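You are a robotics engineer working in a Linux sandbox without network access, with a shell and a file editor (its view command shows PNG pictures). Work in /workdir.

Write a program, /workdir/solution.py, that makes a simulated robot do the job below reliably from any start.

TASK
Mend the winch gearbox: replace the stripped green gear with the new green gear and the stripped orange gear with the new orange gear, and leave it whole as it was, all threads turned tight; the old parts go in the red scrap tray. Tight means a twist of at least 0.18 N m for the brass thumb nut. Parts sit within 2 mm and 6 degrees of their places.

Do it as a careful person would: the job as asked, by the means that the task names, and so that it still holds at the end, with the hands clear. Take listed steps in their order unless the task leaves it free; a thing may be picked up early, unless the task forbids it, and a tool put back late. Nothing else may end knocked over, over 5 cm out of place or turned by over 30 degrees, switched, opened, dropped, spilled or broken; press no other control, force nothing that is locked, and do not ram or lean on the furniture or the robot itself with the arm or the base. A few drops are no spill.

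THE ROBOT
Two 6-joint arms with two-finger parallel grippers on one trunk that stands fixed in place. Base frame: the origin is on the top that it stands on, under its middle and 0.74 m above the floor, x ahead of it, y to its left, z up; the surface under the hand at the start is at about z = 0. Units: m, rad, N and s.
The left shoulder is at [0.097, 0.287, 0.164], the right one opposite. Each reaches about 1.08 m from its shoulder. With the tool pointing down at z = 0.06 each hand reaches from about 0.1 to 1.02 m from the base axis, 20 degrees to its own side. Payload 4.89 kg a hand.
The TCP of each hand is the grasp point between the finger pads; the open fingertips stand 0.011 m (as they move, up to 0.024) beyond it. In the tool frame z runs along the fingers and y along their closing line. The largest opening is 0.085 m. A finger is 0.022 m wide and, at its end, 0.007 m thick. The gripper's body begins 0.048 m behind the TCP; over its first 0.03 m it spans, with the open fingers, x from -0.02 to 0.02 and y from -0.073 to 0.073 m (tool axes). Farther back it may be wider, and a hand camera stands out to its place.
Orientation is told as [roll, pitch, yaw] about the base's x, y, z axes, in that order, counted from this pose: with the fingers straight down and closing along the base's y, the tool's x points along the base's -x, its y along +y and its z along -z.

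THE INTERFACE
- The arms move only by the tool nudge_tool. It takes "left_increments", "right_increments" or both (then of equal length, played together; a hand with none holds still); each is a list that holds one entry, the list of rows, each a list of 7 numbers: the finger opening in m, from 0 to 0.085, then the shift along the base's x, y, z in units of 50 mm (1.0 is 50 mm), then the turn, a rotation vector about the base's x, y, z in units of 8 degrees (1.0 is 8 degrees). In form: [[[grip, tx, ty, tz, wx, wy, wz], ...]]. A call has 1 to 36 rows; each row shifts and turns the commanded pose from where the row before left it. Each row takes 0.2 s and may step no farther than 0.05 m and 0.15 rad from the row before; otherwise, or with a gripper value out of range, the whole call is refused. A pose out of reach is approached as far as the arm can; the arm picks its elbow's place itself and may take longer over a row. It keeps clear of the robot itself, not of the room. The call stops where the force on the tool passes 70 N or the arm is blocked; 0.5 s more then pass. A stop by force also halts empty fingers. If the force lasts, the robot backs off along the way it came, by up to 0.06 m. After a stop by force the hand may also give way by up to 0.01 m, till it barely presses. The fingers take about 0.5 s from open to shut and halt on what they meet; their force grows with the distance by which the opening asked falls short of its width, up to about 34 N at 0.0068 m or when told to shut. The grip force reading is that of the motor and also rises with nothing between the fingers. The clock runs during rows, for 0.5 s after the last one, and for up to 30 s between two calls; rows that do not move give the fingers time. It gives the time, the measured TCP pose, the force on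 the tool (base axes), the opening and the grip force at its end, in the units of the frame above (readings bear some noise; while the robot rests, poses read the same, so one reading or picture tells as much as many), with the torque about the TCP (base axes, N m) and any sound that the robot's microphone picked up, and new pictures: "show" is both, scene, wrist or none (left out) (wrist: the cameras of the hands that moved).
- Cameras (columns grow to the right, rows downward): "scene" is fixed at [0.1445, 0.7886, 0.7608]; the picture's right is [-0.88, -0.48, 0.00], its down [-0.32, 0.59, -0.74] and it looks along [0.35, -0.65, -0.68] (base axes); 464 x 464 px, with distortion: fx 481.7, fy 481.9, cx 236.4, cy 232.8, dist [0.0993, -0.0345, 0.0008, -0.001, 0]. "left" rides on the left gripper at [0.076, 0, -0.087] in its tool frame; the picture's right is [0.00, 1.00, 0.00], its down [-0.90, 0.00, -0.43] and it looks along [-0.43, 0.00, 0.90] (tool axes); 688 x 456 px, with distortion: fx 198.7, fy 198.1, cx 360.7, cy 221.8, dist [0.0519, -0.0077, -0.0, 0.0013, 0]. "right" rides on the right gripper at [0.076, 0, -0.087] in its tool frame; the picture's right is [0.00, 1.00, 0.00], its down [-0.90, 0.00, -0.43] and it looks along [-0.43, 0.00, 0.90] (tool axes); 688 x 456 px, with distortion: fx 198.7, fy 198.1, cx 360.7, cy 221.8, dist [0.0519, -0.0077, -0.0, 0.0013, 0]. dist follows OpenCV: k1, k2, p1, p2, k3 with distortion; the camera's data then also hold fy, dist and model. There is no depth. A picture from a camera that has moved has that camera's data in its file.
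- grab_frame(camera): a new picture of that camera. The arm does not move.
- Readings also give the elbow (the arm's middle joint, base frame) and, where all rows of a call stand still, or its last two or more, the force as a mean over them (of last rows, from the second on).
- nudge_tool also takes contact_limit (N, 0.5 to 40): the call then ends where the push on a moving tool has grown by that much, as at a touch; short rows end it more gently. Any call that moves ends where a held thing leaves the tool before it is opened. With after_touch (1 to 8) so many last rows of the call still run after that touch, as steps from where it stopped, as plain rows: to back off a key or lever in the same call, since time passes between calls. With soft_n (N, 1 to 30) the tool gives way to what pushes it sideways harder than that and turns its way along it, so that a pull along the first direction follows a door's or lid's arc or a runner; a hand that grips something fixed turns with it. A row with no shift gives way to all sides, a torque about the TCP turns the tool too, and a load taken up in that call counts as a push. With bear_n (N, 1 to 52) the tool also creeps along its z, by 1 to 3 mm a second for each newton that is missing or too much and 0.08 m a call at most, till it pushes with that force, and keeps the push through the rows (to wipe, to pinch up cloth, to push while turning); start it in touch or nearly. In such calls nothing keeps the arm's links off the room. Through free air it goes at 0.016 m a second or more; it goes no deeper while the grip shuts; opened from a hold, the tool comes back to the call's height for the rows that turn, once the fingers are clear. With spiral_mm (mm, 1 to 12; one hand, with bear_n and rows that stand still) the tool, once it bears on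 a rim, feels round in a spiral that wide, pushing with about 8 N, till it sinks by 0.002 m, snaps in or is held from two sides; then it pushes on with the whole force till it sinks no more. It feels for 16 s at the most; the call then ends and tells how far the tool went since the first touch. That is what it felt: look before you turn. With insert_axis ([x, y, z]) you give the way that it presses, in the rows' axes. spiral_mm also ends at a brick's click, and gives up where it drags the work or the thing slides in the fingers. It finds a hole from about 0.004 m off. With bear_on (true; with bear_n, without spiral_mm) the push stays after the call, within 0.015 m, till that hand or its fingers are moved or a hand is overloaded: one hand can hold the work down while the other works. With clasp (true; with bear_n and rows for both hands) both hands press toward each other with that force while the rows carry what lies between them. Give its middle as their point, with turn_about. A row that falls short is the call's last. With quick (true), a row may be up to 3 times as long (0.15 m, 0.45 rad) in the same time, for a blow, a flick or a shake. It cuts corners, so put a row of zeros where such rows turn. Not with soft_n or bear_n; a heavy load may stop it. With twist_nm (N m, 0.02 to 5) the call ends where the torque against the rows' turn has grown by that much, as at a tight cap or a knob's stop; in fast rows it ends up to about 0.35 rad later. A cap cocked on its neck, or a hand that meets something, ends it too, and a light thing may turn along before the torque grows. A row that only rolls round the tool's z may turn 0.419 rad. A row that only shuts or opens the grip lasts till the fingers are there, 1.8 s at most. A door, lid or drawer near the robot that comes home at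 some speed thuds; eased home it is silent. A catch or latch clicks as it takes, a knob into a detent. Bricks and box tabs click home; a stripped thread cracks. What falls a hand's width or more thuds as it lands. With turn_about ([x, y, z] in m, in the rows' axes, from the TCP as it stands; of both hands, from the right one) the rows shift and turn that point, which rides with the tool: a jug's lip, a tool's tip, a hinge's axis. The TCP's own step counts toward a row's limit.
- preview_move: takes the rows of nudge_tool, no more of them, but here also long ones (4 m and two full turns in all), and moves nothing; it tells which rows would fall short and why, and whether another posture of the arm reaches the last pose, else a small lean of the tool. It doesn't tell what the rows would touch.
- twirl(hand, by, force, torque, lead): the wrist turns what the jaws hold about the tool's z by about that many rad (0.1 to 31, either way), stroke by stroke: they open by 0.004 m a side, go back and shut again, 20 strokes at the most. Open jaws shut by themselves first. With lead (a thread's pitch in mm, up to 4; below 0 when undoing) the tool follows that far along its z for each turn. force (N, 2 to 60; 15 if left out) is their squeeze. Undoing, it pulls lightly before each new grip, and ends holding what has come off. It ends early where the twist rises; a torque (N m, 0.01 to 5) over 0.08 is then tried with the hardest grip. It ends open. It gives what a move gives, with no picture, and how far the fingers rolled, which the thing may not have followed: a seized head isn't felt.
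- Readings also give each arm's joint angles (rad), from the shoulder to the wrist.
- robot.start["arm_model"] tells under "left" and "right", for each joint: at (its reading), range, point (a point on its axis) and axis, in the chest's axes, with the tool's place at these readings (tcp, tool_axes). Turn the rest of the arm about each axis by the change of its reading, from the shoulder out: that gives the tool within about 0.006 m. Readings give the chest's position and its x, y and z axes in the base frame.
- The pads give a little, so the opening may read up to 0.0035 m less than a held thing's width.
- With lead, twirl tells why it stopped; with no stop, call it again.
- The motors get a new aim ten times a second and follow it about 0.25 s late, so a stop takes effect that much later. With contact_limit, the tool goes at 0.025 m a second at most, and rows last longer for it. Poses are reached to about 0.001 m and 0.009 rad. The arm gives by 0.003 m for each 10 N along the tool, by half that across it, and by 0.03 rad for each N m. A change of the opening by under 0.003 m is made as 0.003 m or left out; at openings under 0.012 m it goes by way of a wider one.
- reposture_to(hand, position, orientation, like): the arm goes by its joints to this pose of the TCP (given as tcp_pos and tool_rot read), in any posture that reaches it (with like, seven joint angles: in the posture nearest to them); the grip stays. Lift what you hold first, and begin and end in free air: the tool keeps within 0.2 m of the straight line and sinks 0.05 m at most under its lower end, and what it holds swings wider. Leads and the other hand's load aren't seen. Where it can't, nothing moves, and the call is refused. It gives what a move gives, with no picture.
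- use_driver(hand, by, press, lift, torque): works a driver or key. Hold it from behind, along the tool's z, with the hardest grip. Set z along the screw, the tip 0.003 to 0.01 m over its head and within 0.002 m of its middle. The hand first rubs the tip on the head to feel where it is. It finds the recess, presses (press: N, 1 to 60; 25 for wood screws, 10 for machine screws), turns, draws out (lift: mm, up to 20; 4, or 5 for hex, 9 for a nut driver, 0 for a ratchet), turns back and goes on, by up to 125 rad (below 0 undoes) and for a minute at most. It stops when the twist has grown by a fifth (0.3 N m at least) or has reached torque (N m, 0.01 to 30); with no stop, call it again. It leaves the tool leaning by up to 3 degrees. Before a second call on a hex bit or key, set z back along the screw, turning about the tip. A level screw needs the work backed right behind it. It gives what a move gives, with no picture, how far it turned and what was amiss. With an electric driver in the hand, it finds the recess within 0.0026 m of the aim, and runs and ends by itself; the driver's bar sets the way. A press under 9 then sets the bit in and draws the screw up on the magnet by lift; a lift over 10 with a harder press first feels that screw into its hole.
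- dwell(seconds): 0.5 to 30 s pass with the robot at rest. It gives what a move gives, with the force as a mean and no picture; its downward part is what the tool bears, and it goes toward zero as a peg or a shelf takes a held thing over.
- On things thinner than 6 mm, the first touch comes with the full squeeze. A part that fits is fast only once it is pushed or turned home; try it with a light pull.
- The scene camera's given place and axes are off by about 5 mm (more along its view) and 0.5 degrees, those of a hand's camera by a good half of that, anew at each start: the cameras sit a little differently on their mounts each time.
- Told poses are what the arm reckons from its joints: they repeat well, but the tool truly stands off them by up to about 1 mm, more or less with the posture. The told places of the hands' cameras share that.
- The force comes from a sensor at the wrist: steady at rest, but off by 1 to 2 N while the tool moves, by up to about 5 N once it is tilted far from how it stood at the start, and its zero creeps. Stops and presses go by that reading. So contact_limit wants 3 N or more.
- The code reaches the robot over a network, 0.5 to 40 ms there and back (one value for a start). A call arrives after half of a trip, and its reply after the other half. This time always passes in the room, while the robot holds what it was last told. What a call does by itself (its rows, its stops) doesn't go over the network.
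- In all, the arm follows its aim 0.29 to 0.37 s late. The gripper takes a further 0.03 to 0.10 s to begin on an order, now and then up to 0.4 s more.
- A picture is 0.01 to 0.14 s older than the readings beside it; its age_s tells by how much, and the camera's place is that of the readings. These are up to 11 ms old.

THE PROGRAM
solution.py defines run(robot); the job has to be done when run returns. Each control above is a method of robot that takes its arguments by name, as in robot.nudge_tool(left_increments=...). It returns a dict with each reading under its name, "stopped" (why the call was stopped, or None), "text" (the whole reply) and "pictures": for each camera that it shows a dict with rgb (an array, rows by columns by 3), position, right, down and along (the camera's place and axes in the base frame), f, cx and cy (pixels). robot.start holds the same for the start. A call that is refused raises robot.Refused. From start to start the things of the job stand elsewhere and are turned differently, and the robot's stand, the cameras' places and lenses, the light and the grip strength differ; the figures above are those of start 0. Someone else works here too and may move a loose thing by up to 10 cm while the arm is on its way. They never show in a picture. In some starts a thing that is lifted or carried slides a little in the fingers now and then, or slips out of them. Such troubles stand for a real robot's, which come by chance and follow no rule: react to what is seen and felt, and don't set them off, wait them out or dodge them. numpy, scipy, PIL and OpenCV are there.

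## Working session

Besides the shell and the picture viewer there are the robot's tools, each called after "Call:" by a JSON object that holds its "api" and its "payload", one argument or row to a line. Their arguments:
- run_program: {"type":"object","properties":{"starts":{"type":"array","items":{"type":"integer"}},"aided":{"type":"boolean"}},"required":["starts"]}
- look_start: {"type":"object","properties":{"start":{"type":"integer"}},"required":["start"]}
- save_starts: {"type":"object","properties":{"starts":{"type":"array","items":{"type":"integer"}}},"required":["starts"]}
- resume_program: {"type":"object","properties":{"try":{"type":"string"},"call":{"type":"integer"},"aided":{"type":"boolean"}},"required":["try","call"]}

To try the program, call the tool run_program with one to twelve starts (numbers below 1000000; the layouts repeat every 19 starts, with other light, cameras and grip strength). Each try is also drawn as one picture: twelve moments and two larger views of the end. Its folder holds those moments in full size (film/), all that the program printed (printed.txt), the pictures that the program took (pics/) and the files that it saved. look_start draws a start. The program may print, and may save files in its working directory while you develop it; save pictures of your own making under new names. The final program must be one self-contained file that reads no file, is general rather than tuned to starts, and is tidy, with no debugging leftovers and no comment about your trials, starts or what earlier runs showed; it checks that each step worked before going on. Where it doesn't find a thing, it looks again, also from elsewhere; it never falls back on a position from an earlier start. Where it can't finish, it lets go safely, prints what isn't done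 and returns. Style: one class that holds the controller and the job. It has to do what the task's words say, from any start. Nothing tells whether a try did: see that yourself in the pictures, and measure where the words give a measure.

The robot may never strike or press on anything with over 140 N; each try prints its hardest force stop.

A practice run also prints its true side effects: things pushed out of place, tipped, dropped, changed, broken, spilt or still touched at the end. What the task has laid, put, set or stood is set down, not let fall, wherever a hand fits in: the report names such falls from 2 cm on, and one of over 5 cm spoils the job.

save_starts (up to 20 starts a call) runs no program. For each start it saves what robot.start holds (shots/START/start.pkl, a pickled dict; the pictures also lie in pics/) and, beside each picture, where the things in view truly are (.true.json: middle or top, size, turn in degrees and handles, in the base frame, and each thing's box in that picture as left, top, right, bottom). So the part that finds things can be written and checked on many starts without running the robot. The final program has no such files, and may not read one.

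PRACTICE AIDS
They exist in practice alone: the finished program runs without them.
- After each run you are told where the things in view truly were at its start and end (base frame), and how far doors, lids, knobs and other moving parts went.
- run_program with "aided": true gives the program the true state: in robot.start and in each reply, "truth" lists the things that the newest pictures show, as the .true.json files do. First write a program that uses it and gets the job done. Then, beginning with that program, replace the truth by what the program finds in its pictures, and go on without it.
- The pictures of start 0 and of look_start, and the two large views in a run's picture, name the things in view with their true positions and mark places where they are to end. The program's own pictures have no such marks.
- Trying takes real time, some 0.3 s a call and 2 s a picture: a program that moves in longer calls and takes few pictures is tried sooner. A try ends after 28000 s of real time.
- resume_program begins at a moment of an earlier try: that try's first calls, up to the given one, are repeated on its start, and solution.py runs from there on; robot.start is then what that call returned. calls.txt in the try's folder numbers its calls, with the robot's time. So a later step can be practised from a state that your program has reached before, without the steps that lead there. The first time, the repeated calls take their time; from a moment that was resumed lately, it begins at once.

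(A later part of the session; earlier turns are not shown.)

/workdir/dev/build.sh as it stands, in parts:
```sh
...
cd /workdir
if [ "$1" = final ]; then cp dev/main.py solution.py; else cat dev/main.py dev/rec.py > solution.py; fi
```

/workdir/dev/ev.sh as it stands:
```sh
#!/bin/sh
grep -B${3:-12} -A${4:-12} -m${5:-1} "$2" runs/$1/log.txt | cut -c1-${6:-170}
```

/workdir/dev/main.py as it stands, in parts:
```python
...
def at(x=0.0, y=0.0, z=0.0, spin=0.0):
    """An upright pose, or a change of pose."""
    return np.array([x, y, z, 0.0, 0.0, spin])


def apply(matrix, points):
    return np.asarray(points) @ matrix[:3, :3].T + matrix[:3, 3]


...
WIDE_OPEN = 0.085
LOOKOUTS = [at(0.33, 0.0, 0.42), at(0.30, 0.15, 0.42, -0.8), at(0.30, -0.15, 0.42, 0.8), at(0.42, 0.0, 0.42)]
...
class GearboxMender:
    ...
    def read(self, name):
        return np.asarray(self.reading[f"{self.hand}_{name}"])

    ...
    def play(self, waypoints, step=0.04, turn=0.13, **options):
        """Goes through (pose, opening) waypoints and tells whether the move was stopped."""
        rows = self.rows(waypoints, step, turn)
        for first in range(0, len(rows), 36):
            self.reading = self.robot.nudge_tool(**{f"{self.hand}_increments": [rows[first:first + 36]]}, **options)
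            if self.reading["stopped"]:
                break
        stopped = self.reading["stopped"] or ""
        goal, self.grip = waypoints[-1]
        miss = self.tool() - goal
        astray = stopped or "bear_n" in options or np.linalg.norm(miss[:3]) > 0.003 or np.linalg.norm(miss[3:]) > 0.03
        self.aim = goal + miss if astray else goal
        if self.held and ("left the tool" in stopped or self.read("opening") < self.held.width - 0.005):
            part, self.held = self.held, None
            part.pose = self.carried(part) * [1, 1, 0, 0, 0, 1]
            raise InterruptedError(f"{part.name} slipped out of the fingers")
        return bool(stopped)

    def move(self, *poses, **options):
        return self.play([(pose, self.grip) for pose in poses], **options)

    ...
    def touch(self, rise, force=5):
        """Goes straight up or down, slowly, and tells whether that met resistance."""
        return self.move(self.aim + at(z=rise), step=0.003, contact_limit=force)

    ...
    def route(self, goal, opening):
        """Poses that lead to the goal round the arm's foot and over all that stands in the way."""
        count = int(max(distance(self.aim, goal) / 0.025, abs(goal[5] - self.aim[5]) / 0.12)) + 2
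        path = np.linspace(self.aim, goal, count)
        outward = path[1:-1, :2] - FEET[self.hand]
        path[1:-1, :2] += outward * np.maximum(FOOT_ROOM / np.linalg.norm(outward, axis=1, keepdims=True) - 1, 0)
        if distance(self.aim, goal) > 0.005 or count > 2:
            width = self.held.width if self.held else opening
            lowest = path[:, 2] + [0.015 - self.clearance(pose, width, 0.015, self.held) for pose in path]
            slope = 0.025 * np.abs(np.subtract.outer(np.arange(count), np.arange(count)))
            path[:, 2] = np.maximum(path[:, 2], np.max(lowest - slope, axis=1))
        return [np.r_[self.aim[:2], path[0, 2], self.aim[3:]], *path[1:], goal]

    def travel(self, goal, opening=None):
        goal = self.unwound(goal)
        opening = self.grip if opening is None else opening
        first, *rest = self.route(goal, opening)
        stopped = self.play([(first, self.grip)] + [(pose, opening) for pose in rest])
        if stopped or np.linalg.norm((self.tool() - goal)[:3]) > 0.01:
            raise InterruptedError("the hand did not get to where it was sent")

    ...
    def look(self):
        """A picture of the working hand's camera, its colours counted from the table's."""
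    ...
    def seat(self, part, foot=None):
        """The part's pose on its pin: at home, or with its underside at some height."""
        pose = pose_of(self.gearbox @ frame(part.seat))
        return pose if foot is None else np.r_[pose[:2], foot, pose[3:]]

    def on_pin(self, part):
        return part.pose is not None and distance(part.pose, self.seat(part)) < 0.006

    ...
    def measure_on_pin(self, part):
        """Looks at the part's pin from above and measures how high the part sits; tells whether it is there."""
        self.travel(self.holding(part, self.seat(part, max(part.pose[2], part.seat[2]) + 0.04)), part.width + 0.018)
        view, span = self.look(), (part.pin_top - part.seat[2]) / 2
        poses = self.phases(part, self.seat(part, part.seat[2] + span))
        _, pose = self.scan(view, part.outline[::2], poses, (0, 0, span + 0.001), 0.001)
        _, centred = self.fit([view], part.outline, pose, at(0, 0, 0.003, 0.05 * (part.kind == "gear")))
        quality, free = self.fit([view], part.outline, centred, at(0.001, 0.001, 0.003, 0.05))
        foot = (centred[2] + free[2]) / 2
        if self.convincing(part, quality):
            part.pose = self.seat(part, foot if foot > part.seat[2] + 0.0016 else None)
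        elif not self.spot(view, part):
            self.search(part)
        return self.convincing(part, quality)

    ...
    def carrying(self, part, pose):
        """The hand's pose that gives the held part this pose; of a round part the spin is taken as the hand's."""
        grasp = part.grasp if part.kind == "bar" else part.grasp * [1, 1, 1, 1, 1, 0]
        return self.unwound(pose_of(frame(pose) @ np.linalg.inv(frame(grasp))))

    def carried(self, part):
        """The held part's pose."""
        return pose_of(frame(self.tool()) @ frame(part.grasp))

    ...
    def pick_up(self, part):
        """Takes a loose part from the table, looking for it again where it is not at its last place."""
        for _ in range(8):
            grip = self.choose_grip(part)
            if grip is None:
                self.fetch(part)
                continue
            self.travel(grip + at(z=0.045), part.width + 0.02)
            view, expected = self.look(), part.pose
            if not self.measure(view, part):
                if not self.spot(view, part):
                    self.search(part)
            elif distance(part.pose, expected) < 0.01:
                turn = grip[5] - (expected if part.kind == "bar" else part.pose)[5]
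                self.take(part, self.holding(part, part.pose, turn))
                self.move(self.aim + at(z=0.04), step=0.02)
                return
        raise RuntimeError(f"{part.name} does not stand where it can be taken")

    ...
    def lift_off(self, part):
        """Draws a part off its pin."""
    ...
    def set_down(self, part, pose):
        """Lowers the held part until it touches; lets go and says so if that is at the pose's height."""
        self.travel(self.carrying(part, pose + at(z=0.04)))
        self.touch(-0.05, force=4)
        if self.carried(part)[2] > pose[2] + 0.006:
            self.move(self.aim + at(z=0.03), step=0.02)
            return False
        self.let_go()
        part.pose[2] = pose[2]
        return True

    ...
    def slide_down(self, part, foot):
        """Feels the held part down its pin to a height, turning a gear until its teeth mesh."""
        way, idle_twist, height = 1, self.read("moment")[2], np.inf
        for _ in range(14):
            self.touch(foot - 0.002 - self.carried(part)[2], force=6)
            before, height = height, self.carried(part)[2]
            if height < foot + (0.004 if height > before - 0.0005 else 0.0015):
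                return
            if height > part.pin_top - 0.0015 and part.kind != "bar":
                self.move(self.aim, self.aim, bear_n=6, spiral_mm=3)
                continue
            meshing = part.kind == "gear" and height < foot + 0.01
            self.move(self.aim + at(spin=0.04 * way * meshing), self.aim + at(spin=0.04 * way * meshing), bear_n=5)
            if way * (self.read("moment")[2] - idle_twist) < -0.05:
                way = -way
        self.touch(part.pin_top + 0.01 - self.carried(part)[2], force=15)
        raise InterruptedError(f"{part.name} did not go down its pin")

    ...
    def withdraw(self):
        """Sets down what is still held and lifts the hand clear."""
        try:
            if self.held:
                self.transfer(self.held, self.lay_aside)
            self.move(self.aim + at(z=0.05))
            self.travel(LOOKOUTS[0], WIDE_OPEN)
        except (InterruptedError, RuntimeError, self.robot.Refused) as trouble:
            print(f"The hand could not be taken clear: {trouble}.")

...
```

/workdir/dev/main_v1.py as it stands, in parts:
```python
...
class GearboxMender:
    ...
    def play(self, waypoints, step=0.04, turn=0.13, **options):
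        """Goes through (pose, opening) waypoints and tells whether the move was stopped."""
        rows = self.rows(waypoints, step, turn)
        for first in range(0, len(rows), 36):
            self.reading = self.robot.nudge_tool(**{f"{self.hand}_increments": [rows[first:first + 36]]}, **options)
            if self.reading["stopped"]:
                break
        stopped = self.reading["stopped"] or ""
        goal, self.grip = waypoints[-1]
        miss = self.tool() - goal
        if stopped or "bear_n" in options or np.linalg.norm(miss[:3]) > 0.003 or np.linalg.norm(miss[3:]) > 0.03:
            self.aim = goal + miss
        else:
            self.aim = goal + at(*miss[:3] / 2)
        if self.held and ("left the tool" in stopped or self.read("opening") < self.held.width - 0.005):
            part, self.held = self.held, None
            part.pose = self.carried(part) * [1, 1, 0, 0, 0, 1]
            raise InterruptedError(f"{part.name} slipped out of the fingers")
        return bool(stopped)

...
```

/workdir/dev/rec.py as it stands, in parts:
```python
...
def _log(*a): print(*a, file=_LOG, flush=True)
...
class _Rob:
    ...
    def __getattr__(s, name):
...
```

```bash
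cd /workdir; dev/ev.sh 016_start20 "not in its place" 42 8 1 150; echo ......; dev/ev.sh 016_start20 "slide_down Interr" 50 30 1 150
```

```text
  #251 t=444.5 l n9  [298.6 224.0 86.2 | 0.1 0.0 -90.0] F [0.4, -0.1, 0.7] Mz 0.03 op 0.0339 0.1  
  #252 t=445.3 l n1  [298.7 223.8 86.2 | 0.1 0.1 -90.0] F [0.3, 0.6, 0.3] Mz 0.04 op 0.0339 0.1  
    VIEW 26
> measure  the new orange gear (call 253)
      scan n126 0.86 [298.0 227.0 0.0 | 0.0 0.0 12.5] cpu 0.1
      fit n252 0.75 [298.1 226.3 0.0 | 0.0 0.0 13.4]
< measure True [298.1 226.3 0.0 | 0.0 0.0 13.4]
  #254 t=446.2 l n1  [298.4 226.9 61.5 | 0.0 0.1 -90.0] F [0.4, 0.4, 0.5] Mz 0.03 op 0.0339 0.0  
  #255 t=448.2 l n7 contac=5 [298.8 226.9 41.6 | 0.1 0.1 -90.0] F [0.0, 0.4, -0.1] Mz 0.04 op 0.0339 0.1  
> close_on the new orange gear [298.1 226.3 41.5 | 0.0 0.0 -90.0] (call 255)
  #256 t=449.3 l n1  [298.8 226.9 41.6 | 0.1 0.1 -90.0] F [-0.4, 0.7, 0.1] Mz 0.04 op 0.0131 41.1  
  #257 t=450.5 l n3  [298.7 226.9 81.1 | 0.1 0.1 -90.0] F [0.4, 1.0, -1.2] Mz 0.01 op 0.0131 40.4  
> fit_on the new orange gear (call 257)
  #258 t=453.3 l n11  [331.0 21.3 125.1 | 0.0 0.1 -90.0] F [-0.3, 0.6, -0.1] Mz 0.03 op 0.0128 40.6  
> inspect the new orange gear (call 258)
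  #259 t=454.1 l n1  [331.0 21.4 125.3 | 0.1 0.1 -90.0] F [-0.7, 0.3, -0.2] Mz 0.03 op 0.0128 40.5  
      T orange gear [0.331, 0.021, 0.096] -45.0 0 [0.084, 0.109]
    VIEW 27
      scan n126 0.86 [-5.0 0.0 -35.6 | 0.0 0.0 113.5] cpu 0.1
      fit n252 0.67 [-1.1 -0.2 -39.7 | 0.0 0.0 112.6]
      fit n252 0.79 [-0.6 -0.2 -40.4 | 0.0 -0.1 112.5]
< inspect  [-1.1 -0.2 -39.7 | 0.0 0.0 112.6]
  #261 t=455.0 l n1  [331.3 20.1 117.6 | 0.1 0.1 -90.0] F [0.1, 1.0, -0.2] Mz 0.04 op 0.0128 40.7  
> slide_down the new orange gear 0.04 (call 261)
  #262 t=456.3 l n14 contac=6 [330.9 20.6 114.4 | 0.0 0.1 -90.0] F [1.0, 0.8, -0.4] Mz 0.02 op 0.0128 40.9 STOP stopped in row 4 (left hand): the forc
  #263 t=462.4 l n2 bear_n=6 spiral=3 [330.0 21.5 81.4 | 0.2 0.9 -89.9] F [0.5, 0.9, 0.5] Mz 0.01 op 0.0128 40.8 STOP stopped in row 2 (left hand): it
  #264 t=463.5 l n2 contac=6 [330.0 21.4 81.4 | 0.2 0.8 -89.9] F [0.5, 0.7, 0.4] Mz 0.02 op 0.0128 40.2 STOP stopped in row 2 (left hand): the force o
  #265 t=464.6 l n2 bear_n=5 [330.1 21.3 81.4 | 0.2 0.8 -87.8] F [-0.8, 1.8, 5.7] Mz 0.03 op 0.0128 41.3  
  #266 t=465.6 l n2 contac=6 [330.1 21.3 81.4 | 0.2 0.8 -87.7] F [0.2, 0.4, 1.1] Mz 0.04 op 0.0128 40.8 STOP stopped in row 2 (left hand): the force o
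> let_go (call 266)
  #267 t=466.7 l n1  [330.1 21.3 81.3 | 0.2 0.8 -87.7] F [0.4, 0.7, -0.3] Mz 0.04 op 0.0314 0.0  
  #268 t=467.7 l n2  [329.6 21.7 121.4 | 0.2 0.8 -87.7] F [0.8, 0.3, -0.6] Mz 0.05 op 0.0314 0.1  
> measure_on_pin the new orange gear (call 268)
  #269 t=468.9 l n3  [330.4 21.6 123.3 | 0.2 -0.1 -90.0] F [0.4, 0.8, -0.3] Mz 0.01 op 0.0314 0.1  
  #270 t=469.7 l n1  [330.3 21.6 123.3 | 0.2 -0.1 -90.0] F [0.5, 0.7, -0.2] Mz 0.01 op 0.0314 0.0  
      T green gear [0.33, 0.058, 0.048] -2.0 0 [0.031, 0.065]
      T orange gear [0.33, 0.022, 0.053] -43.0 0 [0.04, 0.065]
    VIEW 28
      scan n126 0.74 [330.3 21.4 40.0 | 0.0 0.0 -80.0] cpu 0.0
      fit n252 0.63 [330.3 21.4 39.9 | 0.0 0.0 -80.0]
      fit n252 0.86 [329.8 23.2 43.4 | 0.0 0.0 -80.2]
< measure_on_pin True [330.3 21.4 41.7 | 0.0 0.0 -90.0]
<! fit_on InterruptedError('the new orange gear is not in its place')
> measure_on_pin the new orange gear (call 271)
  #272 t=471.0 l n3  [330.4 21.6 123.3 | 0.2 -0.1 -90.0] F [0.6, 0.5, -0.7] Mz 0.01 op 0.0314 0.0  
  #273 t=471.8 l n1  [330.4 21.6 123.3 | 0.2 -0.1 -90.0] F [0.2, 0.9, -0.2] Mz 0.01 op 0.0314 0.0  
    VIEW 29
      scan n126 0.76 [330.3 21.4 40.0 | 0.0 0.0 -80.0] cpu 0.0
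      fit n252 0.65 [330.3 21.4 39.9 | 0.0 0.0 -80.0]
      fit n252 0.86 [329.9 23.2 43.4 | 0.0 0.0 -80.2]
< measure_on_pin True [330.3 21.4 41.7 | 0.0 0.0 -90.0]
......
> measure  the bearing bar (call 318)
      scan n80 1.00 [220.1 41.7 0.0 | 0.0 0.0 89.9] cpu 0.1
      fit n160 0.80 [219.4 40.6 0.0 | 0.0 0.0 90.0]
< measure True [219.4 40.6 0.0 | 0.0 0.0 90.0]
  #319 t=525.0 l n1  [219.5 87.2 50.9 | -0.2 0.3 89.9] F [1.0, 0.5, -0.1] Mz 0.03 op 0.0317 0.1  
  #320 t=527.0 l n7 contac=5 [219.5 87.3 31.1 | -0.2 0.3 89.9] F [0.4, 0.5, 0.4] Mz 0.0 op 0.0317 0.1  
> close_on the bearing bar [219.4 88.4 31.5 | 0.0 0.0 90.0] (call 320)
  #321 t=528.0 l n1  [219.5 87.3 31.1 | -0.2 0.3 89.9] F [0.4, 0.4, -0.2] Mz 0.03 op 0.0122 40.9  
  #322 t=529.2 l n3  [219.5 87.4 71.0 | -0.2 0.2 89.9] F [0.5, 0.9, -1.4] Mz 0.0 op 0.0122 41.1  
> fit_on the bearing bar (call 322)
  #323 t=531.2 l n7  [331.1 81.1 124.3 | -0.2 0.2 89.9] F [0.3, 0.5, -0.8] Mz 0.05 op 0.0122 41.1  
> inspect the bearing bar (call 323)
  #324 t=532.0 l n1  [330.9 81.1 124.4 | -0.2 0.2 89.9] F [0.4, 0.2, -1.1] Mz 0.04 op 0.0122 40.2  
      T bearing bar [0.331, 0.034, 0.103] -90.0 0 [0.093, 0.113]
    VIEW 36
      scan n80 0.91 [-46.8 -0.0 -29.1 | 0.0 0.0 0.0] cpu 0.0
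      fit n160 0.72 [-46.3 -0.0 -30.8 | 0.0 0.0 0.1]
      fit n160 0.70 [-46.3 -0.1 -30.7 | 0.0 0.2 0.0]
< inspect  [-46.3 -0.0 -30.8 | 0.0 0.0 0.1]
  #326 t=532.9 l n1  [330.1 80.0 118.6 | -0.2 0.2 89.9] F [0.0, 0.7, -0.9] Mz 0.02 op 0.0122 41.2  
> slide_down the bearing bar 0.066 (call 326)
  #327 t=534.0 l n8 contac=6 [330.7 79.8 116.0 | -0.2 0.2 89.9] F [1.5, 2.0, 0.3] Mz 0.04 op 0.0122 40.8 STOP stopped in row 3 (left hand): the force 
  #328 t=535.0 l n2 bear_n=5 [330.7 79.4 116.0 | -0.2 0.2 89.9] F [-0.3, 2.1, 5.1] Mz 0.01 op 0.0122 40.9  
  #329 t=536.0 l n8 contac=6 [330.9 79.3 116.1 | -0.2 0.2 89.9] F [1.1, 0.3, 0.5] Mz 0.08 op 0.0122 41.0 STOP stopped in row 2 (left hand): the force 
  #330 t=537.0 l n2 bear_n=5 [331.0 79.3 116.0 | -0.2 0.2 89.9] F [0.4, 1.4, 4.7] Mz 0.06 op 0.0122 40.5  
  #331 t=538.1 l n8 contac=6 [331.1 79.3 116.0 | -0.2 0.3 89.9] F [0.7, 0.9, 1.4] Mz 0.06 op 0.0122 41.8 STOP stopped in row 3 (left hand): the force 
  #332 t=539.1 l n2 bear_n=5 [331.4 79.4 115.8 | -0.2 0.2 89.9] F [0.0, 1.3, 4.5] Mz 0.02 op 0.0122 40.1  
  #333 t=540.1 l n8 contac=6 [331.3 79.4 115.8 | -0.2 0.3 89.9] F [-0.1, 0.0, 0.9] Mz 0.03 op 0.0122 40.6 STOP stopped in row 3 (left hand): the force
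  #334 t=541.1 l n2 bear_n=5 [330.4 79.3 116.0 | -0.2 0.2 89.9] F [1.1, 0.1, 2.2] Mz -0.01 op 0.0122 40.6  
  #335 t=542.0 l n8 contac=6 [330.2 79.4 116.0 | -0.1 0.2 89.9] F [-0.4, 0.2, -0.2] Mz 0.01 op 0.0122 41.4 STOP stopped in row 2 (left hand): the forc
  #336 t=543.0 l n2 bear_n=5 [330.4 79.3 116.0 | -0.2 0.2 89.9] F [-0.9, 0.8, 5.9] Mz 0.13 op 0.0122 40.5  
  #337 t=544.0 l n8 contac=6 [330.6 79.3 116.0 | -0.2 0.2 89.9] F [0.0, 0.6, -0.3] Mz 0.05 op 0.0122 40.8 STOP stopped in row 2 (left hand): the force
  #338 t=545.0 l n2 bear_n=5 [330.7 79.2 116.0 | -0.2 0.3 89.9] F [0.4, 0.3, 3.8] Mz 0.0 op 0.0122 40.5  
  #339 t=546.0 l n8 contac=6 [330.8 79.2 116.0 | -0.2 0.2 89.9] F [0.8, 0.9, -0.3] Mz 0.05 op 0.0122 41.0 STOP stopped in row 2 (left hand): the force
  #340 t=547.0 l n2 bear_n=5 [330.9 79.2 115.9 | -0.2 0.2 89.9] F [-0.5, 1.8, 6.7] Mz 0.18 op 0.0122 40.8  
  #341 t=548.0 l n8 contac=6 [330.9 79.2 115.9 | -0.1 0.3 89.9] F [-0.2, 0.3, 1.2] Mz 0.07 op 0.0122 41.3 STOP stopped in row 3 (left hand): the force
  #342 t=549.1 l n2 bear_n=5 [330.9 79.3 116.0 | -0.2 0.2 89.9] F [-0.8, 1.2, 5.5] Mz 0.11 op 0.0122 40.3  
  #343 t=550.0 l n8 contac=6 [330.8 79.4 116.0 | -0.1 0.2 89.9] F [-0.6, 1.3, 1.8] Mz 0.08 op 0.0122 40.8 STOP stopped in row 2 (left hand): the force
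  #344 t=551.0 l n2 bear_n=5 [331.0 79.4 116.0 | -0.2 0.2 89.9] F [-1.0, 1.5, 5.9] Mz 0.15 op 0.0122 41.0  
  #345 t=552.0 l n8 contac=6 [331.1 79.4 116.0 | -0.2 0.2 89.9] F [0.8, 0.8, -0.2] Mz 0.04 op 0.0122 40.5 STOP stopped in row 3 (left hand): the force
  #346 t=553.0 l n2 bear_n=5 [331.1 79.4 116.0 | -0.2 0.2 89.9] F [0.4, 1.5, 4.4] Mz 0.08 op 0.0122 40.5  
  #347 t=554.0 l n8 contac=6 [331.0 79.5 116.0 | -0.1 0.2 89.9] F [0.6, 0.2, 0.2] Mz 0.04 op 0.0122 40.7 STOP stopped in row 2 (left hand): the force 
  #348 t=555.0 l n2 bear_n=5 [331.1 79.5 116.0 | -0.2 0.2 89.9] F [-0.4, 1.5, 4.5] Mz 0.07 op 0.0122 40.2  
  #349 t=556.0 l n8 contac=6 [330.9 79.6 116.0 | -0.2 0.2 89.9] F [0.3, 1.0, 1.5] Mz 0.03 op 0.0122 40.9 STOP stopped in row 2 (left hand): the force 
  #350 t=557.0 l n2 bear_n=5 [331.0 79.6 116.0 | -0.2 0.2 89.9] F [0.5, 1.6, 2.2] Mz 0.03 op 0.0122 41.2  
  #351 t=558.0 l n8 contac=6 [330.9 79.7 115.9 | -0.2 0.2 89.9] F [0.5, 0.2, 0.4] Mz 0.01 op 0.0122 40.8 STOP stopped in row 2 (left hand): the force 
  #352 t=559.0 l n2 bear_n=5 [331.1 79.7 115.9 | -0.2 0.2 89.9] F [0.9, 0.3, 2.5] Mz -0.01 op 0.0122 40.5  
  #353 t=559.9 l n8 contac=6 [331.0 79.8 115.9 | -0.2 0.2 89.9] F [0.0, 1.1, 2.8] Mz 0.05 op 0.0122 40.9 STOP stopped in row 2 (left hand): the force 
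  #354 t=560.9 l n2 bear_n=5 [331.1 79.8 115.9 | -0.2 0.2 89.9] F [1.1, -0.3, 1.6] Mz 0.0 op 0.0122 41.1  
  #355 t=562.1 l n3 contac=15 [330.9 80.0 122.4 | -0.2 0.2 89.9] F [0.2, 0.5, -1.5] Mz 0.02 op 0.0122 41.0  
<! slide_down InterruptedError('the bearing bar did not go down its pin')
<! fit_on InterruptedError('the bearing bar did not go down its pin')
> fit_on the bearing bar (call 355)
  #356 t=563.3 l n3  [329.9 81.1 122.7 | 0.3 0.2 89.9] F [0.6, 1.1, -1.3] Mz 0.02 op 0.0122 41.2  
> inspect the bearing bar (call 356)
  #357 t=564.2 l n1  [330.0 81.0 122.7 | 0.3 0.2 89.9] F [0.5, 0.8, -1.8] Mz 0.02 op 0.0122 40.6  
      T bearing bar [0.33, 0.034, 0.102] -90.0 0 [0.092, 0.112]
    VIEW 37
      scan n80 0.95 [-45.3 -0.0 -30.8 | 0.0 0.0 0.1] cpu 0.0
      fit n160 0.76 [-46.3 -0.0 -30.6 | 0.0 0.0 0.1]
      fit n160 0.74 [-46.3 -0.0 -30.5 | 0.0 0.3 0.1]
< inspect  [-46.3 -0.0 -30.6 | 0.0 0.0 0.1]
  #359 t=565.0 l n1  [330.1 81.0 116.6 | 0.3 0.2 89.9] F [-0.3, 0.7, -0.5] Mz 0.04 op 0.0122 40.7  
> slide_down the bearing bar 0.066 (call 359)
  #360 t=567.4 l n8 contac=6 [330.2 81.1 96.7 | 0.3 0.2 89.9] F [0.7, 0.4, 0.5] Mz 0.01 op 0.0122 40.5 STOP stopped in row 8 (left hand): the force on
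> let_go (call 360)
  #361 t=568.4 l n1  [330.2 81.1 96.7 | 0.3 0.2 89.9] F [0.4, 0.9, 0.3] Mz 0.03 op 0.0301 0.0  
  #362 t=569.2 l n1  [330.1 81.4 136.5 | 0.2 0.3 89.9] F [0.7, 0.4, -0.9] Mz 0.02 op 0.0301 0.1  
> measure_on_pin the bearing bar (call 362)
  #363 t=570.4 l n3  [330.7 82.3 137.8 | -0.2 -0.3 89.9] F [0.6, 0.8, -0.5] Mz 0.0 op 0.0301 0.1  
  #364 t=571.2 l n1  [330.7 82.2 137.7 | -0.2 -0.3 89.9] F [0.5, 0.4, -0.3] Mz 0.01 op 0.0301 0.1  
      T bearing bar [0.33, 0.034, 0.076] -90.0 0 [0.066, 0.086]
    VIEW 38
      scan n80 0.96 [330.3 34.5 66.0 | 0.0 0.0 90.0] cpu 0.0
      fit n160 0.63 [330.3 34.5 65.9 | 0.0 0.0 90.0]
      fit n160 0.83 [330.0 34.8 66.0 | 0.0 0.0 89.9]
< measure_on_pin True [330.3 34.5 66.0 | 0.0 0.0 90.0]
> transfer the first nut fit_on (call 365)
> pick_up the first nut (call 365)
  #367 t=577.7 l n29  [370.5 200.6 71.0 | -0.4 -0.3 -90.0] F [0.2, -0.2, 0.1] Mz 0.03 op 0.0451 0.1  
  #368 t=578.5 l n1  [370.5 200.5 71.0 | -0.4 -0.3 -90.0] F [0.3, -0.2, 0.5] Mz 0.03 op 0.0451 0.0  
```

```bash
cd /workdir; ls runs/016_start19/film runs/016_start19 | head -40; python3 dev/vw.py 016_start19:1,36 -z 1.35
```

```text
runs/016_start19:
calls.txt
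film
film.png
log.txt
misses.npy
pics
printed.txt
solution.py
v001.pkl
v002.pkl
v003.pkl
v004.pkl
v005.pkl
v006.pkl
v007.pkl
v008.pkl
v009.pkl
v010.pkl
v011.pkl
v012.pkl
v013.pkl
v014.pkl
v015.pkl
v016.pkl
v017.pkl
v018.pkl
v019.pkl
v020.pkl
v021.pkl
v022.pkl
v023.pkl
v024.pkl
v025.pkl
v026.pkl
v027.pkl
v028.pkl
v029.pkl
v030.pkl
v031.pkl
```

View /tmp/m.png

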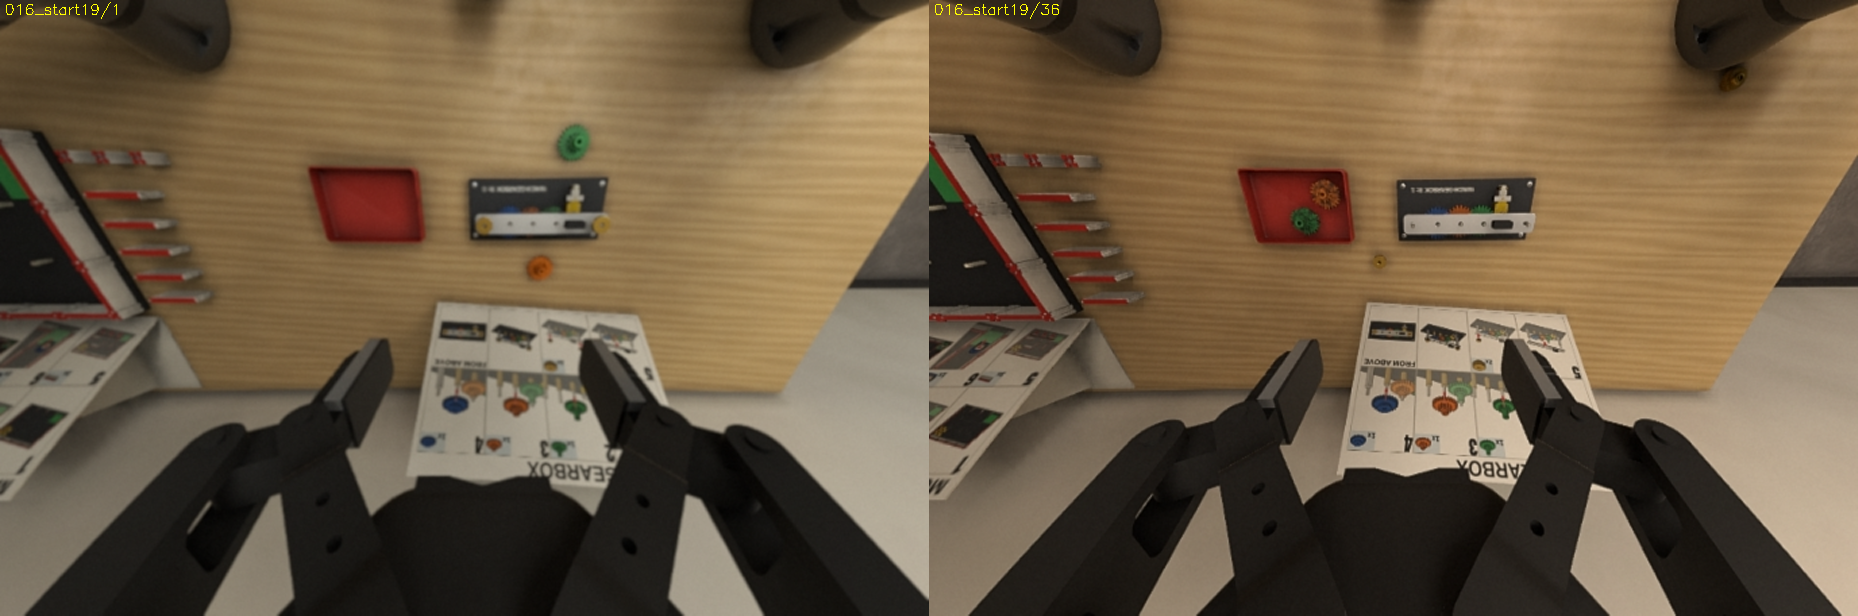

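View /workdir/runs/016_start19/film.png

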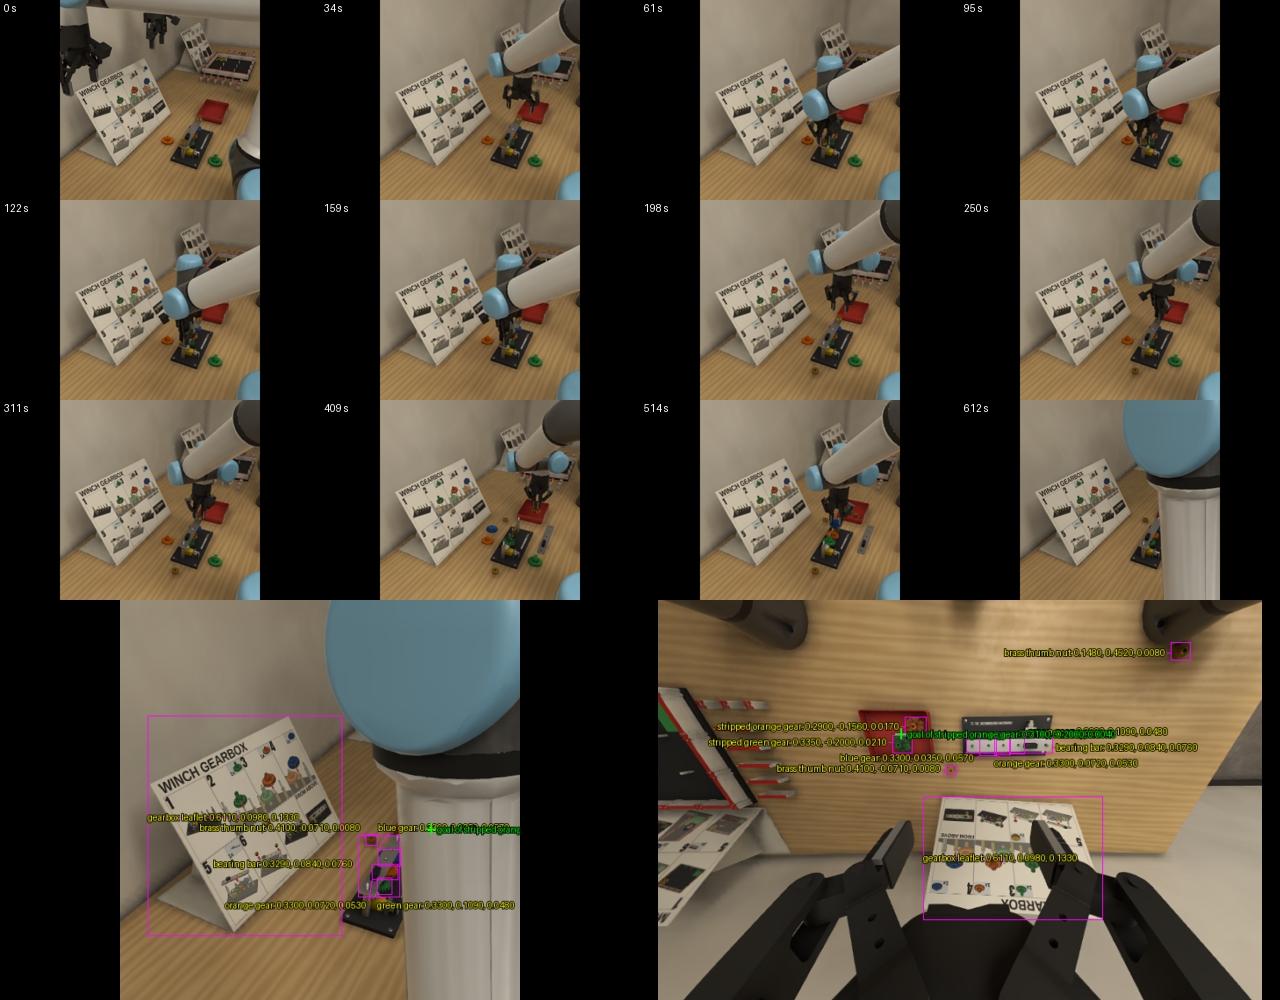

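```bash
cd /workdir; for d in $(grep -l "slipped" runs/01[2-6]*/log.txt); do echo "== $d"; grep -B7 -m1 "slipped" $d | grep -E "^ +#|^>" | cut -c1-150;  grep -A30 -m1 "slipped" $d | grep " T " | head -3; done; grep -h "held thing left" -m1 runs/016_start19/calls.txt | head; tail -30 runs/016_start19/calls.txt | head -8 | cut -c1-300
```

```text
== runs/014_start10/log.txt
  #361 t=584.3 l n1  [359.1 57.6 55.3 | -0.2 -0.1 90.1] F [-0.2, 0.5, 0.1] Mz 0.0 op 0.0318 0.1  
  #362 t=585.2 l n1  [360.0 58.3 53.2 | -0.2 -0.1 90.6] F [-0.1, 0.1, 0.3] Mz 0.02 op 0.0318 0.2  
  #363 t=586.0 l n1  [359.8 58.0 51.5 | -0.2 -0.1 90.1] F [0.6, 0.2, 0.4] Mz 0.02 op 0.0318 0.1  
  #364 t=588.1 l n7 contac=5 [359.6 58.3 31.4 | -0.2 -0.1 90.1] F [-0.5, -0.2, 0.4] Mz 0.02 op 0.0318 0.0  
> close_on the bearing bar [359.6 58.1 31.5 | 0.0 0.0 90.3] (call 364)
  #365 t=589.2 l n1  [359.6 58.3 31.4 | -0.2 -0.1 90.1] F [-0.2, -0.6, 0.5] Mz 0.02 op 0.0119 35.7  
  #366 t=590.3 l n2  [359.3 58.5 71.3 | -0.2 -0.1 90.1] F [1.0, 0.5, 0.5] Mz -0.02 op 0.0 29.1 STOP stopped in row 2 (left hand): the held thing left 
      T bearing bar [0.281, -0.116, 0.104] -90.0 0 [0.094, 0.114]
== runs/014_start2/log.txt
  #219 t=439.2 l n1  [280.1 -18.0 120.8 | 0.2 0.0 90.1] F [0.0, 0.0, 0.5] Mz 0.01 op 0.0296 0.1  
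  #220 t=440.1 l n1  [280.0 -17.9 118.8 | 0.2 0.0 90.1] F [0.0, -0.4, 0.3] Mz 0.02 op 0.0296 0.1  
  #221 t=441.0 l n1  [280.3 -16.5 116.3 | 0.2 0.0 90.1] F [0.2, 0.0, 0.4] Mz 0.01 op 0.0296 0.1  
  #222 t=443.1 l n7 contac=5 [280.1 -16.5 96.8 | 0.2 0.0 90.1] F [-0.3, -0.3, -0.3] Mz 0.01 op 0.0296 0.0  
> close_on the bearing bar [280.1 -17.6 96.6 | 0.0 0.0 90.1] (call 222)
  #223 t=444.2 l n1  [280.1 -16.5 96.9 | 0.2 0.0 90.1] F [-0.2, -0.3, -0.2] Mz 0.03 op 0.0121 34.7  
  #224 t=446.3 l n8 contac=10 [280.5 -16.9 119.4 | 0.2 0.0 90.1] F [-0.3, 0.5, -0.2] Mz -0.01 op 0.0 27.7 STOP stopped in row 8 (left hand): the held 
      T bearing bar [0.281, -0.065, 0.076] -90.0 0 [0.066, 0.086]
== runs/016_start13/log.txt
  #295 t=542.1 l n1  [320.0 270.4 61.9 | 0.1 0.2 -89.7] F [0.0, 0.4, 0.6] Mz 0.02 op 0.0335 0.0  
  #296 t=544.2 l n7 contac=5 [320.5 270.2 41.6 | 0.2 0.2 -89.7] F [-0.9, -0.8, 0.0] Mz 0.01 op 0.0335 0.1  
> close_on the new orange gear [320.3 269.9 41.5 | 0.0 0.0 -90.0] (call 296)
  #297 t=545.2 l n1  [320.5 270.2 41.6 | 0.2 0.2 -89.7] F [-0.9, -0.7, 0.2] Mz 0.01 op 0.014 37.9  
  #298 t=546.5 l n3  [319.8 270.0 81.6 | 0.1 0.2 -89.7] F [-0.9, 0.9, -0.8] Mz 0.01 op 0.014 37.7  
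> fit_on the new orange gear (call 298)
  #299 t=547.8 l n13  [309.4 203.7 93.2 | 0.2 0.4 -89.8] F [0.3, -0.2, -0.5] Mz 0.01 op 0.0 27.2 STOP stopped in row 5 (left hand): the held thing lef
      T orange gear [0.32, 0.257, 0.013] 127.0 0 [0.0, 0.025]
      T orange gear [0.28, 0.021, 0.096] 132.0 0 [0.084, 0.109]
== runs/016_start16/log.txt
> lift_off the bearing bar (call 172)
  #173 t=340.8 l n1  [328.4 31.0 118.2 | 0.0 0.2 89.8] F [-0.3, 0.4, 0.3] Mz 0.02 op 0.0296 0.1  
  #174 t=342.9 l n7 contac=5 [328.2 31.1 98.1 | 0.0 0.2 89.8] F [-0.3, 0.1, 0.4] Mz 0.02 op 0.0296 0.0  
> close_on the bearing bar [330.0 32.4 97.5 | 0.0 0.0 90.0] (call 174)
  #175 t=344.0 l n1  [329.1 31.0 98.3 | -0.2 0.2 89.8] F [3.1, 0.0, 0.3] Mz -0.01 op 0.012 37.9  
  #176 t=346.0 l n8 contac=10 [328.0 31.2 118.1 | 0.0 0.2 89.8] F [0.1, 0.7, -0.3] Mz 0.01 op 0.0 31.1 STOP stopped in row 8 (left hand): the held thi
      T bearing bar [0.33, -0.015, 0.076] -90.0 0 [0.066, 0.086]
      T bearing bar [0.329, -0.015, 0.097] -90.0 0 [0.087, 0.107]
== runs/016_start19/log.txt
  #322 t=556.9 l n1  [328.8 252.4 46.7 | -0.1 0.1 -90.1] F [-0.3, -0.7, -0.9] Mz 0.03 op 0.0452 0.0  
  #323 t=559.0 l n7 contac=5 [329.2 252.3 26.1 | -0.1 0.1 -90.1] F [-1.2, -0.5, -0.5] Mz 0.02 op 0.0452 0.0  
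> close_on the first nut [329.2 251.5 26.5 | 0.0 0.0 -90.0] (call 323)
  #324 t=560.8 l n1  [329.1 252.3 26.1 | -0.1 0.1 -90.1] F [-0.1, -0.8, 0.0] Mz 0.02 op 0.0252 39.2  
  #325 t=562.1 l n3  [329.1 252.3 66.2 | -0.1 0.1 -90.1] F [-0.9, 0.0, -1.8] Mz 0.01 op 0.0252 39.3  
> fit_on the first nut (call 325)
  #326 t=564.1 l n9  [329.9 189.0 126.4 | 0.1 0.1 -56.2] F [-0.9, 0.2, -1.5] Mz 0.01 op 0.0 32.3 STOP stopped in row 7 (left hand): the held thing lef
      T brass thumb nut [0.148, 0.452, 0.008] 72.0 180 [0.0, 0.015]
320 556.0 s nudge_tool
321 556.0 s grab_frame
322 556.9 s nudge_tool
323 559.0 s nudge_tool
324 560.8 s nudge_tool
325 562.1 s nudge_tool
326 564.1 s nudge_tool
327 567.3 s nudge_tool
```

```bash
cd /workdir; python3 - <<'EOF'
s=open('dev/main.py').read()
def rep(a,b):
    global s
    assert s.count(a)==1,(s.count(a),a)
    s=s.replace(a,b)
rep('''        astray = stopped or "bear_n" in options or np.linalg.norm(miss[:3]) > 0.003 or np.linalg.norm(miss[3:]) > 0.03
        self.aim = goal + miss if astray else goal
''','''        if stopped or "bear_n" in options or np.linalg.norm(miss[:3]) > 0.003 or np.linalg.norm(miss[3:]) > 0.03:
            self.aim = goal + miss
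        elif self.held or self.read("grasp_force") < 5:
            self.aim = goal + 0.4 * miss
        else:
            self.aim = goal
''')
rep("foot if foot > part.seat[2] + 0.0016 else None","foot if foot > part.seat[2] + (0.003 if part.kind == \"gear\" else 0.0016) else None")
rep('''            if height > part.pin_top - 0.0015 and part.kind != "bar":
                self.move(self.aim, self.aim, bear_n=6, spiral_mm=3)
                continue
''','''            if height > part.pin_top - 0.002:
                if attempt >= 2:
                    break
                if part.kind != "bar":
                    self.move(self.aim, self.aim, bear_n=6, spiral_mm=3)
                    continue
''')
rep('''        for _ in range(14):
            self.touch(foot''','''        for attempt in range(14):
            self.touch(foot''')
rep('''            width = self.held.width if self.held else opening
''','''            if self.held:
                path[1:-1, 2] = path[:, 2].min()
            width = self.held.width if self.held else opening
''')
rep('''            path[:, 2] = np.maximum(path[:, 2], np.max(lowest - slope, axis=1))
''','''            path[:, 2] = np.max(np.maximum(path[:, 2], lowest) - slope, axis=1)
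''')
rep('''        stopped = self.play([(first, self.grip)] + [(pose, opening) for pose in rest])
''','''        waypoints = [(first, self.grip)] + [(pose, opening) for pose in rest]
        stopped = self.play(waypoints, step=0.02 if self.held else 0.04)
''')
rep('''                self.move(self.aim + at(z=0.04), step=0.02)
                return
''','''                self.move(self.aim + at(z=0.02), step=0.02)
                return
''')
rep('''        self.travel(self.carrying(part, pose + at(z=0.04)))
        self.touch(-0.05, force=4)
''','''        self.travel(self.carrying(part, pose + at(z=0.03)))
        self.touch(-0.04, force=4)
''')
open('dev/main.py','w').write(s)
EOF
cat > dev/drop.py <<'EOF'

# ======== DEV: emulated drops ========
class _DropRob(_Rob):
    """Opens the fingers some time after a chosen grasp."""
    due = None
    def nudge_tool(s, **k):
        call = _Rob.__getattr__(s, 'nudge_tool')
        key = [a for a in k if 'incre' in a][0]; rows = k[key][0]
        if s.due is not None and 'bear_n' not in k and s.clock + 0.2 * len(rows) + 0.3 > s.due:
            n = int(np.clip((s.due - s.clock) / 0.2, 0, len(rows) - 1)); s.due = None
            rows = [list(r) for r in rows[:n + 3]]
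            for r in rows[n:]: r[0] = s.width + 0.01
            _log('DROP at row', n)
            call(**{**k, key: [rows]})
            r = call(**{key: [[[0.0] * 7]]}); r['stopped'] = 'the held thing left the tool'
            return r
        return call(**k)
class _DropDev(_Dev):
    def wants_drop(s, part): return False
    def close_on(s, part, *a):
        super().close_on(part, *a)
        if s.wants_drop(part): s.robot.due, s.robot.width = s.robot.clock + s.rng.uniform(0.8, 3.8), part.width
    def let_go(s, *a):
        s.robot.due = None; super().let_go(*a)
    def screw_on(s, *a):
        s.robot.due = None; super().screw_on(*a)
def _seed(robot): return int(robot.start['pictures']['left']['rgb'].astype(int).sum())
EOF
cat > dev/x_drop.py <<'EOF'

class _Stat(_DropDev):
    def wants_drop(s, part): return (s.putting == 'fit_on') == s.late or (part in s.new_gears and s.putting == 'fit_on')
    def transfer(s, part, put):
        s.putting = put.__name__
        if part.pose is None: return
        try:
            if s.on_pin(part) and s.measure_on_pin(part): s.lift_off(part)
            if s.held is None: s.pick_up(part)
            put(part)
        except (InterruptedError, RuntimeError) as e:
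            if 'slipped' not in str(e): raise RuntimeError(e)
            where = apply(np.linalg.inv(s.gearbox), s.carried(part)[:3]); part.pose = None
            s.move(s.aim + at(z=0.05)); s.travel(at(*s.aim[:2], 0.22, -np.pi / 2), WIDE_OPEN); s.robot.dwell(seconds=2); s.look()
            s.travel(LOOKOUTS[0]); s.look()
            name = {'nut': 'brass thumb nut', 'bar': 'bearing bar'}.get(part.kind) or ('' if part.sound else 'stripped ') + part.colour + ' gear'
            out = ['%s tilt %s z %s' % (np.round(apply(np.linalg.inv(s.gearbox), t['centre'])[:2] * 1e3), t['tilt'], t['foot_top_z']) for t in s.robot.lastpic['truth'] if t['name'] == name]
            _log('RESULT', s.nv - 1, part.name, s.putting, 'from', np.round(where * 1e3), '->', *out)
def run(robot):
    r = _DropRob(robot); m = _Stat(r); m.rng = np.random.default_rng(_seed(robot)); m.late = m.rng.random() < 0.5
    try: m.run()
    except Exception: _log(_tb.format_exc()); print(_tb.format_exc()[-1500:])
EOF
cat dev/main.py dev/rec.py dev/drop.py dev/x_drop.py > solution.py; python3 -c "import ast;ast.parse(open('solution.py').read())"
```

```text
(no output)
```

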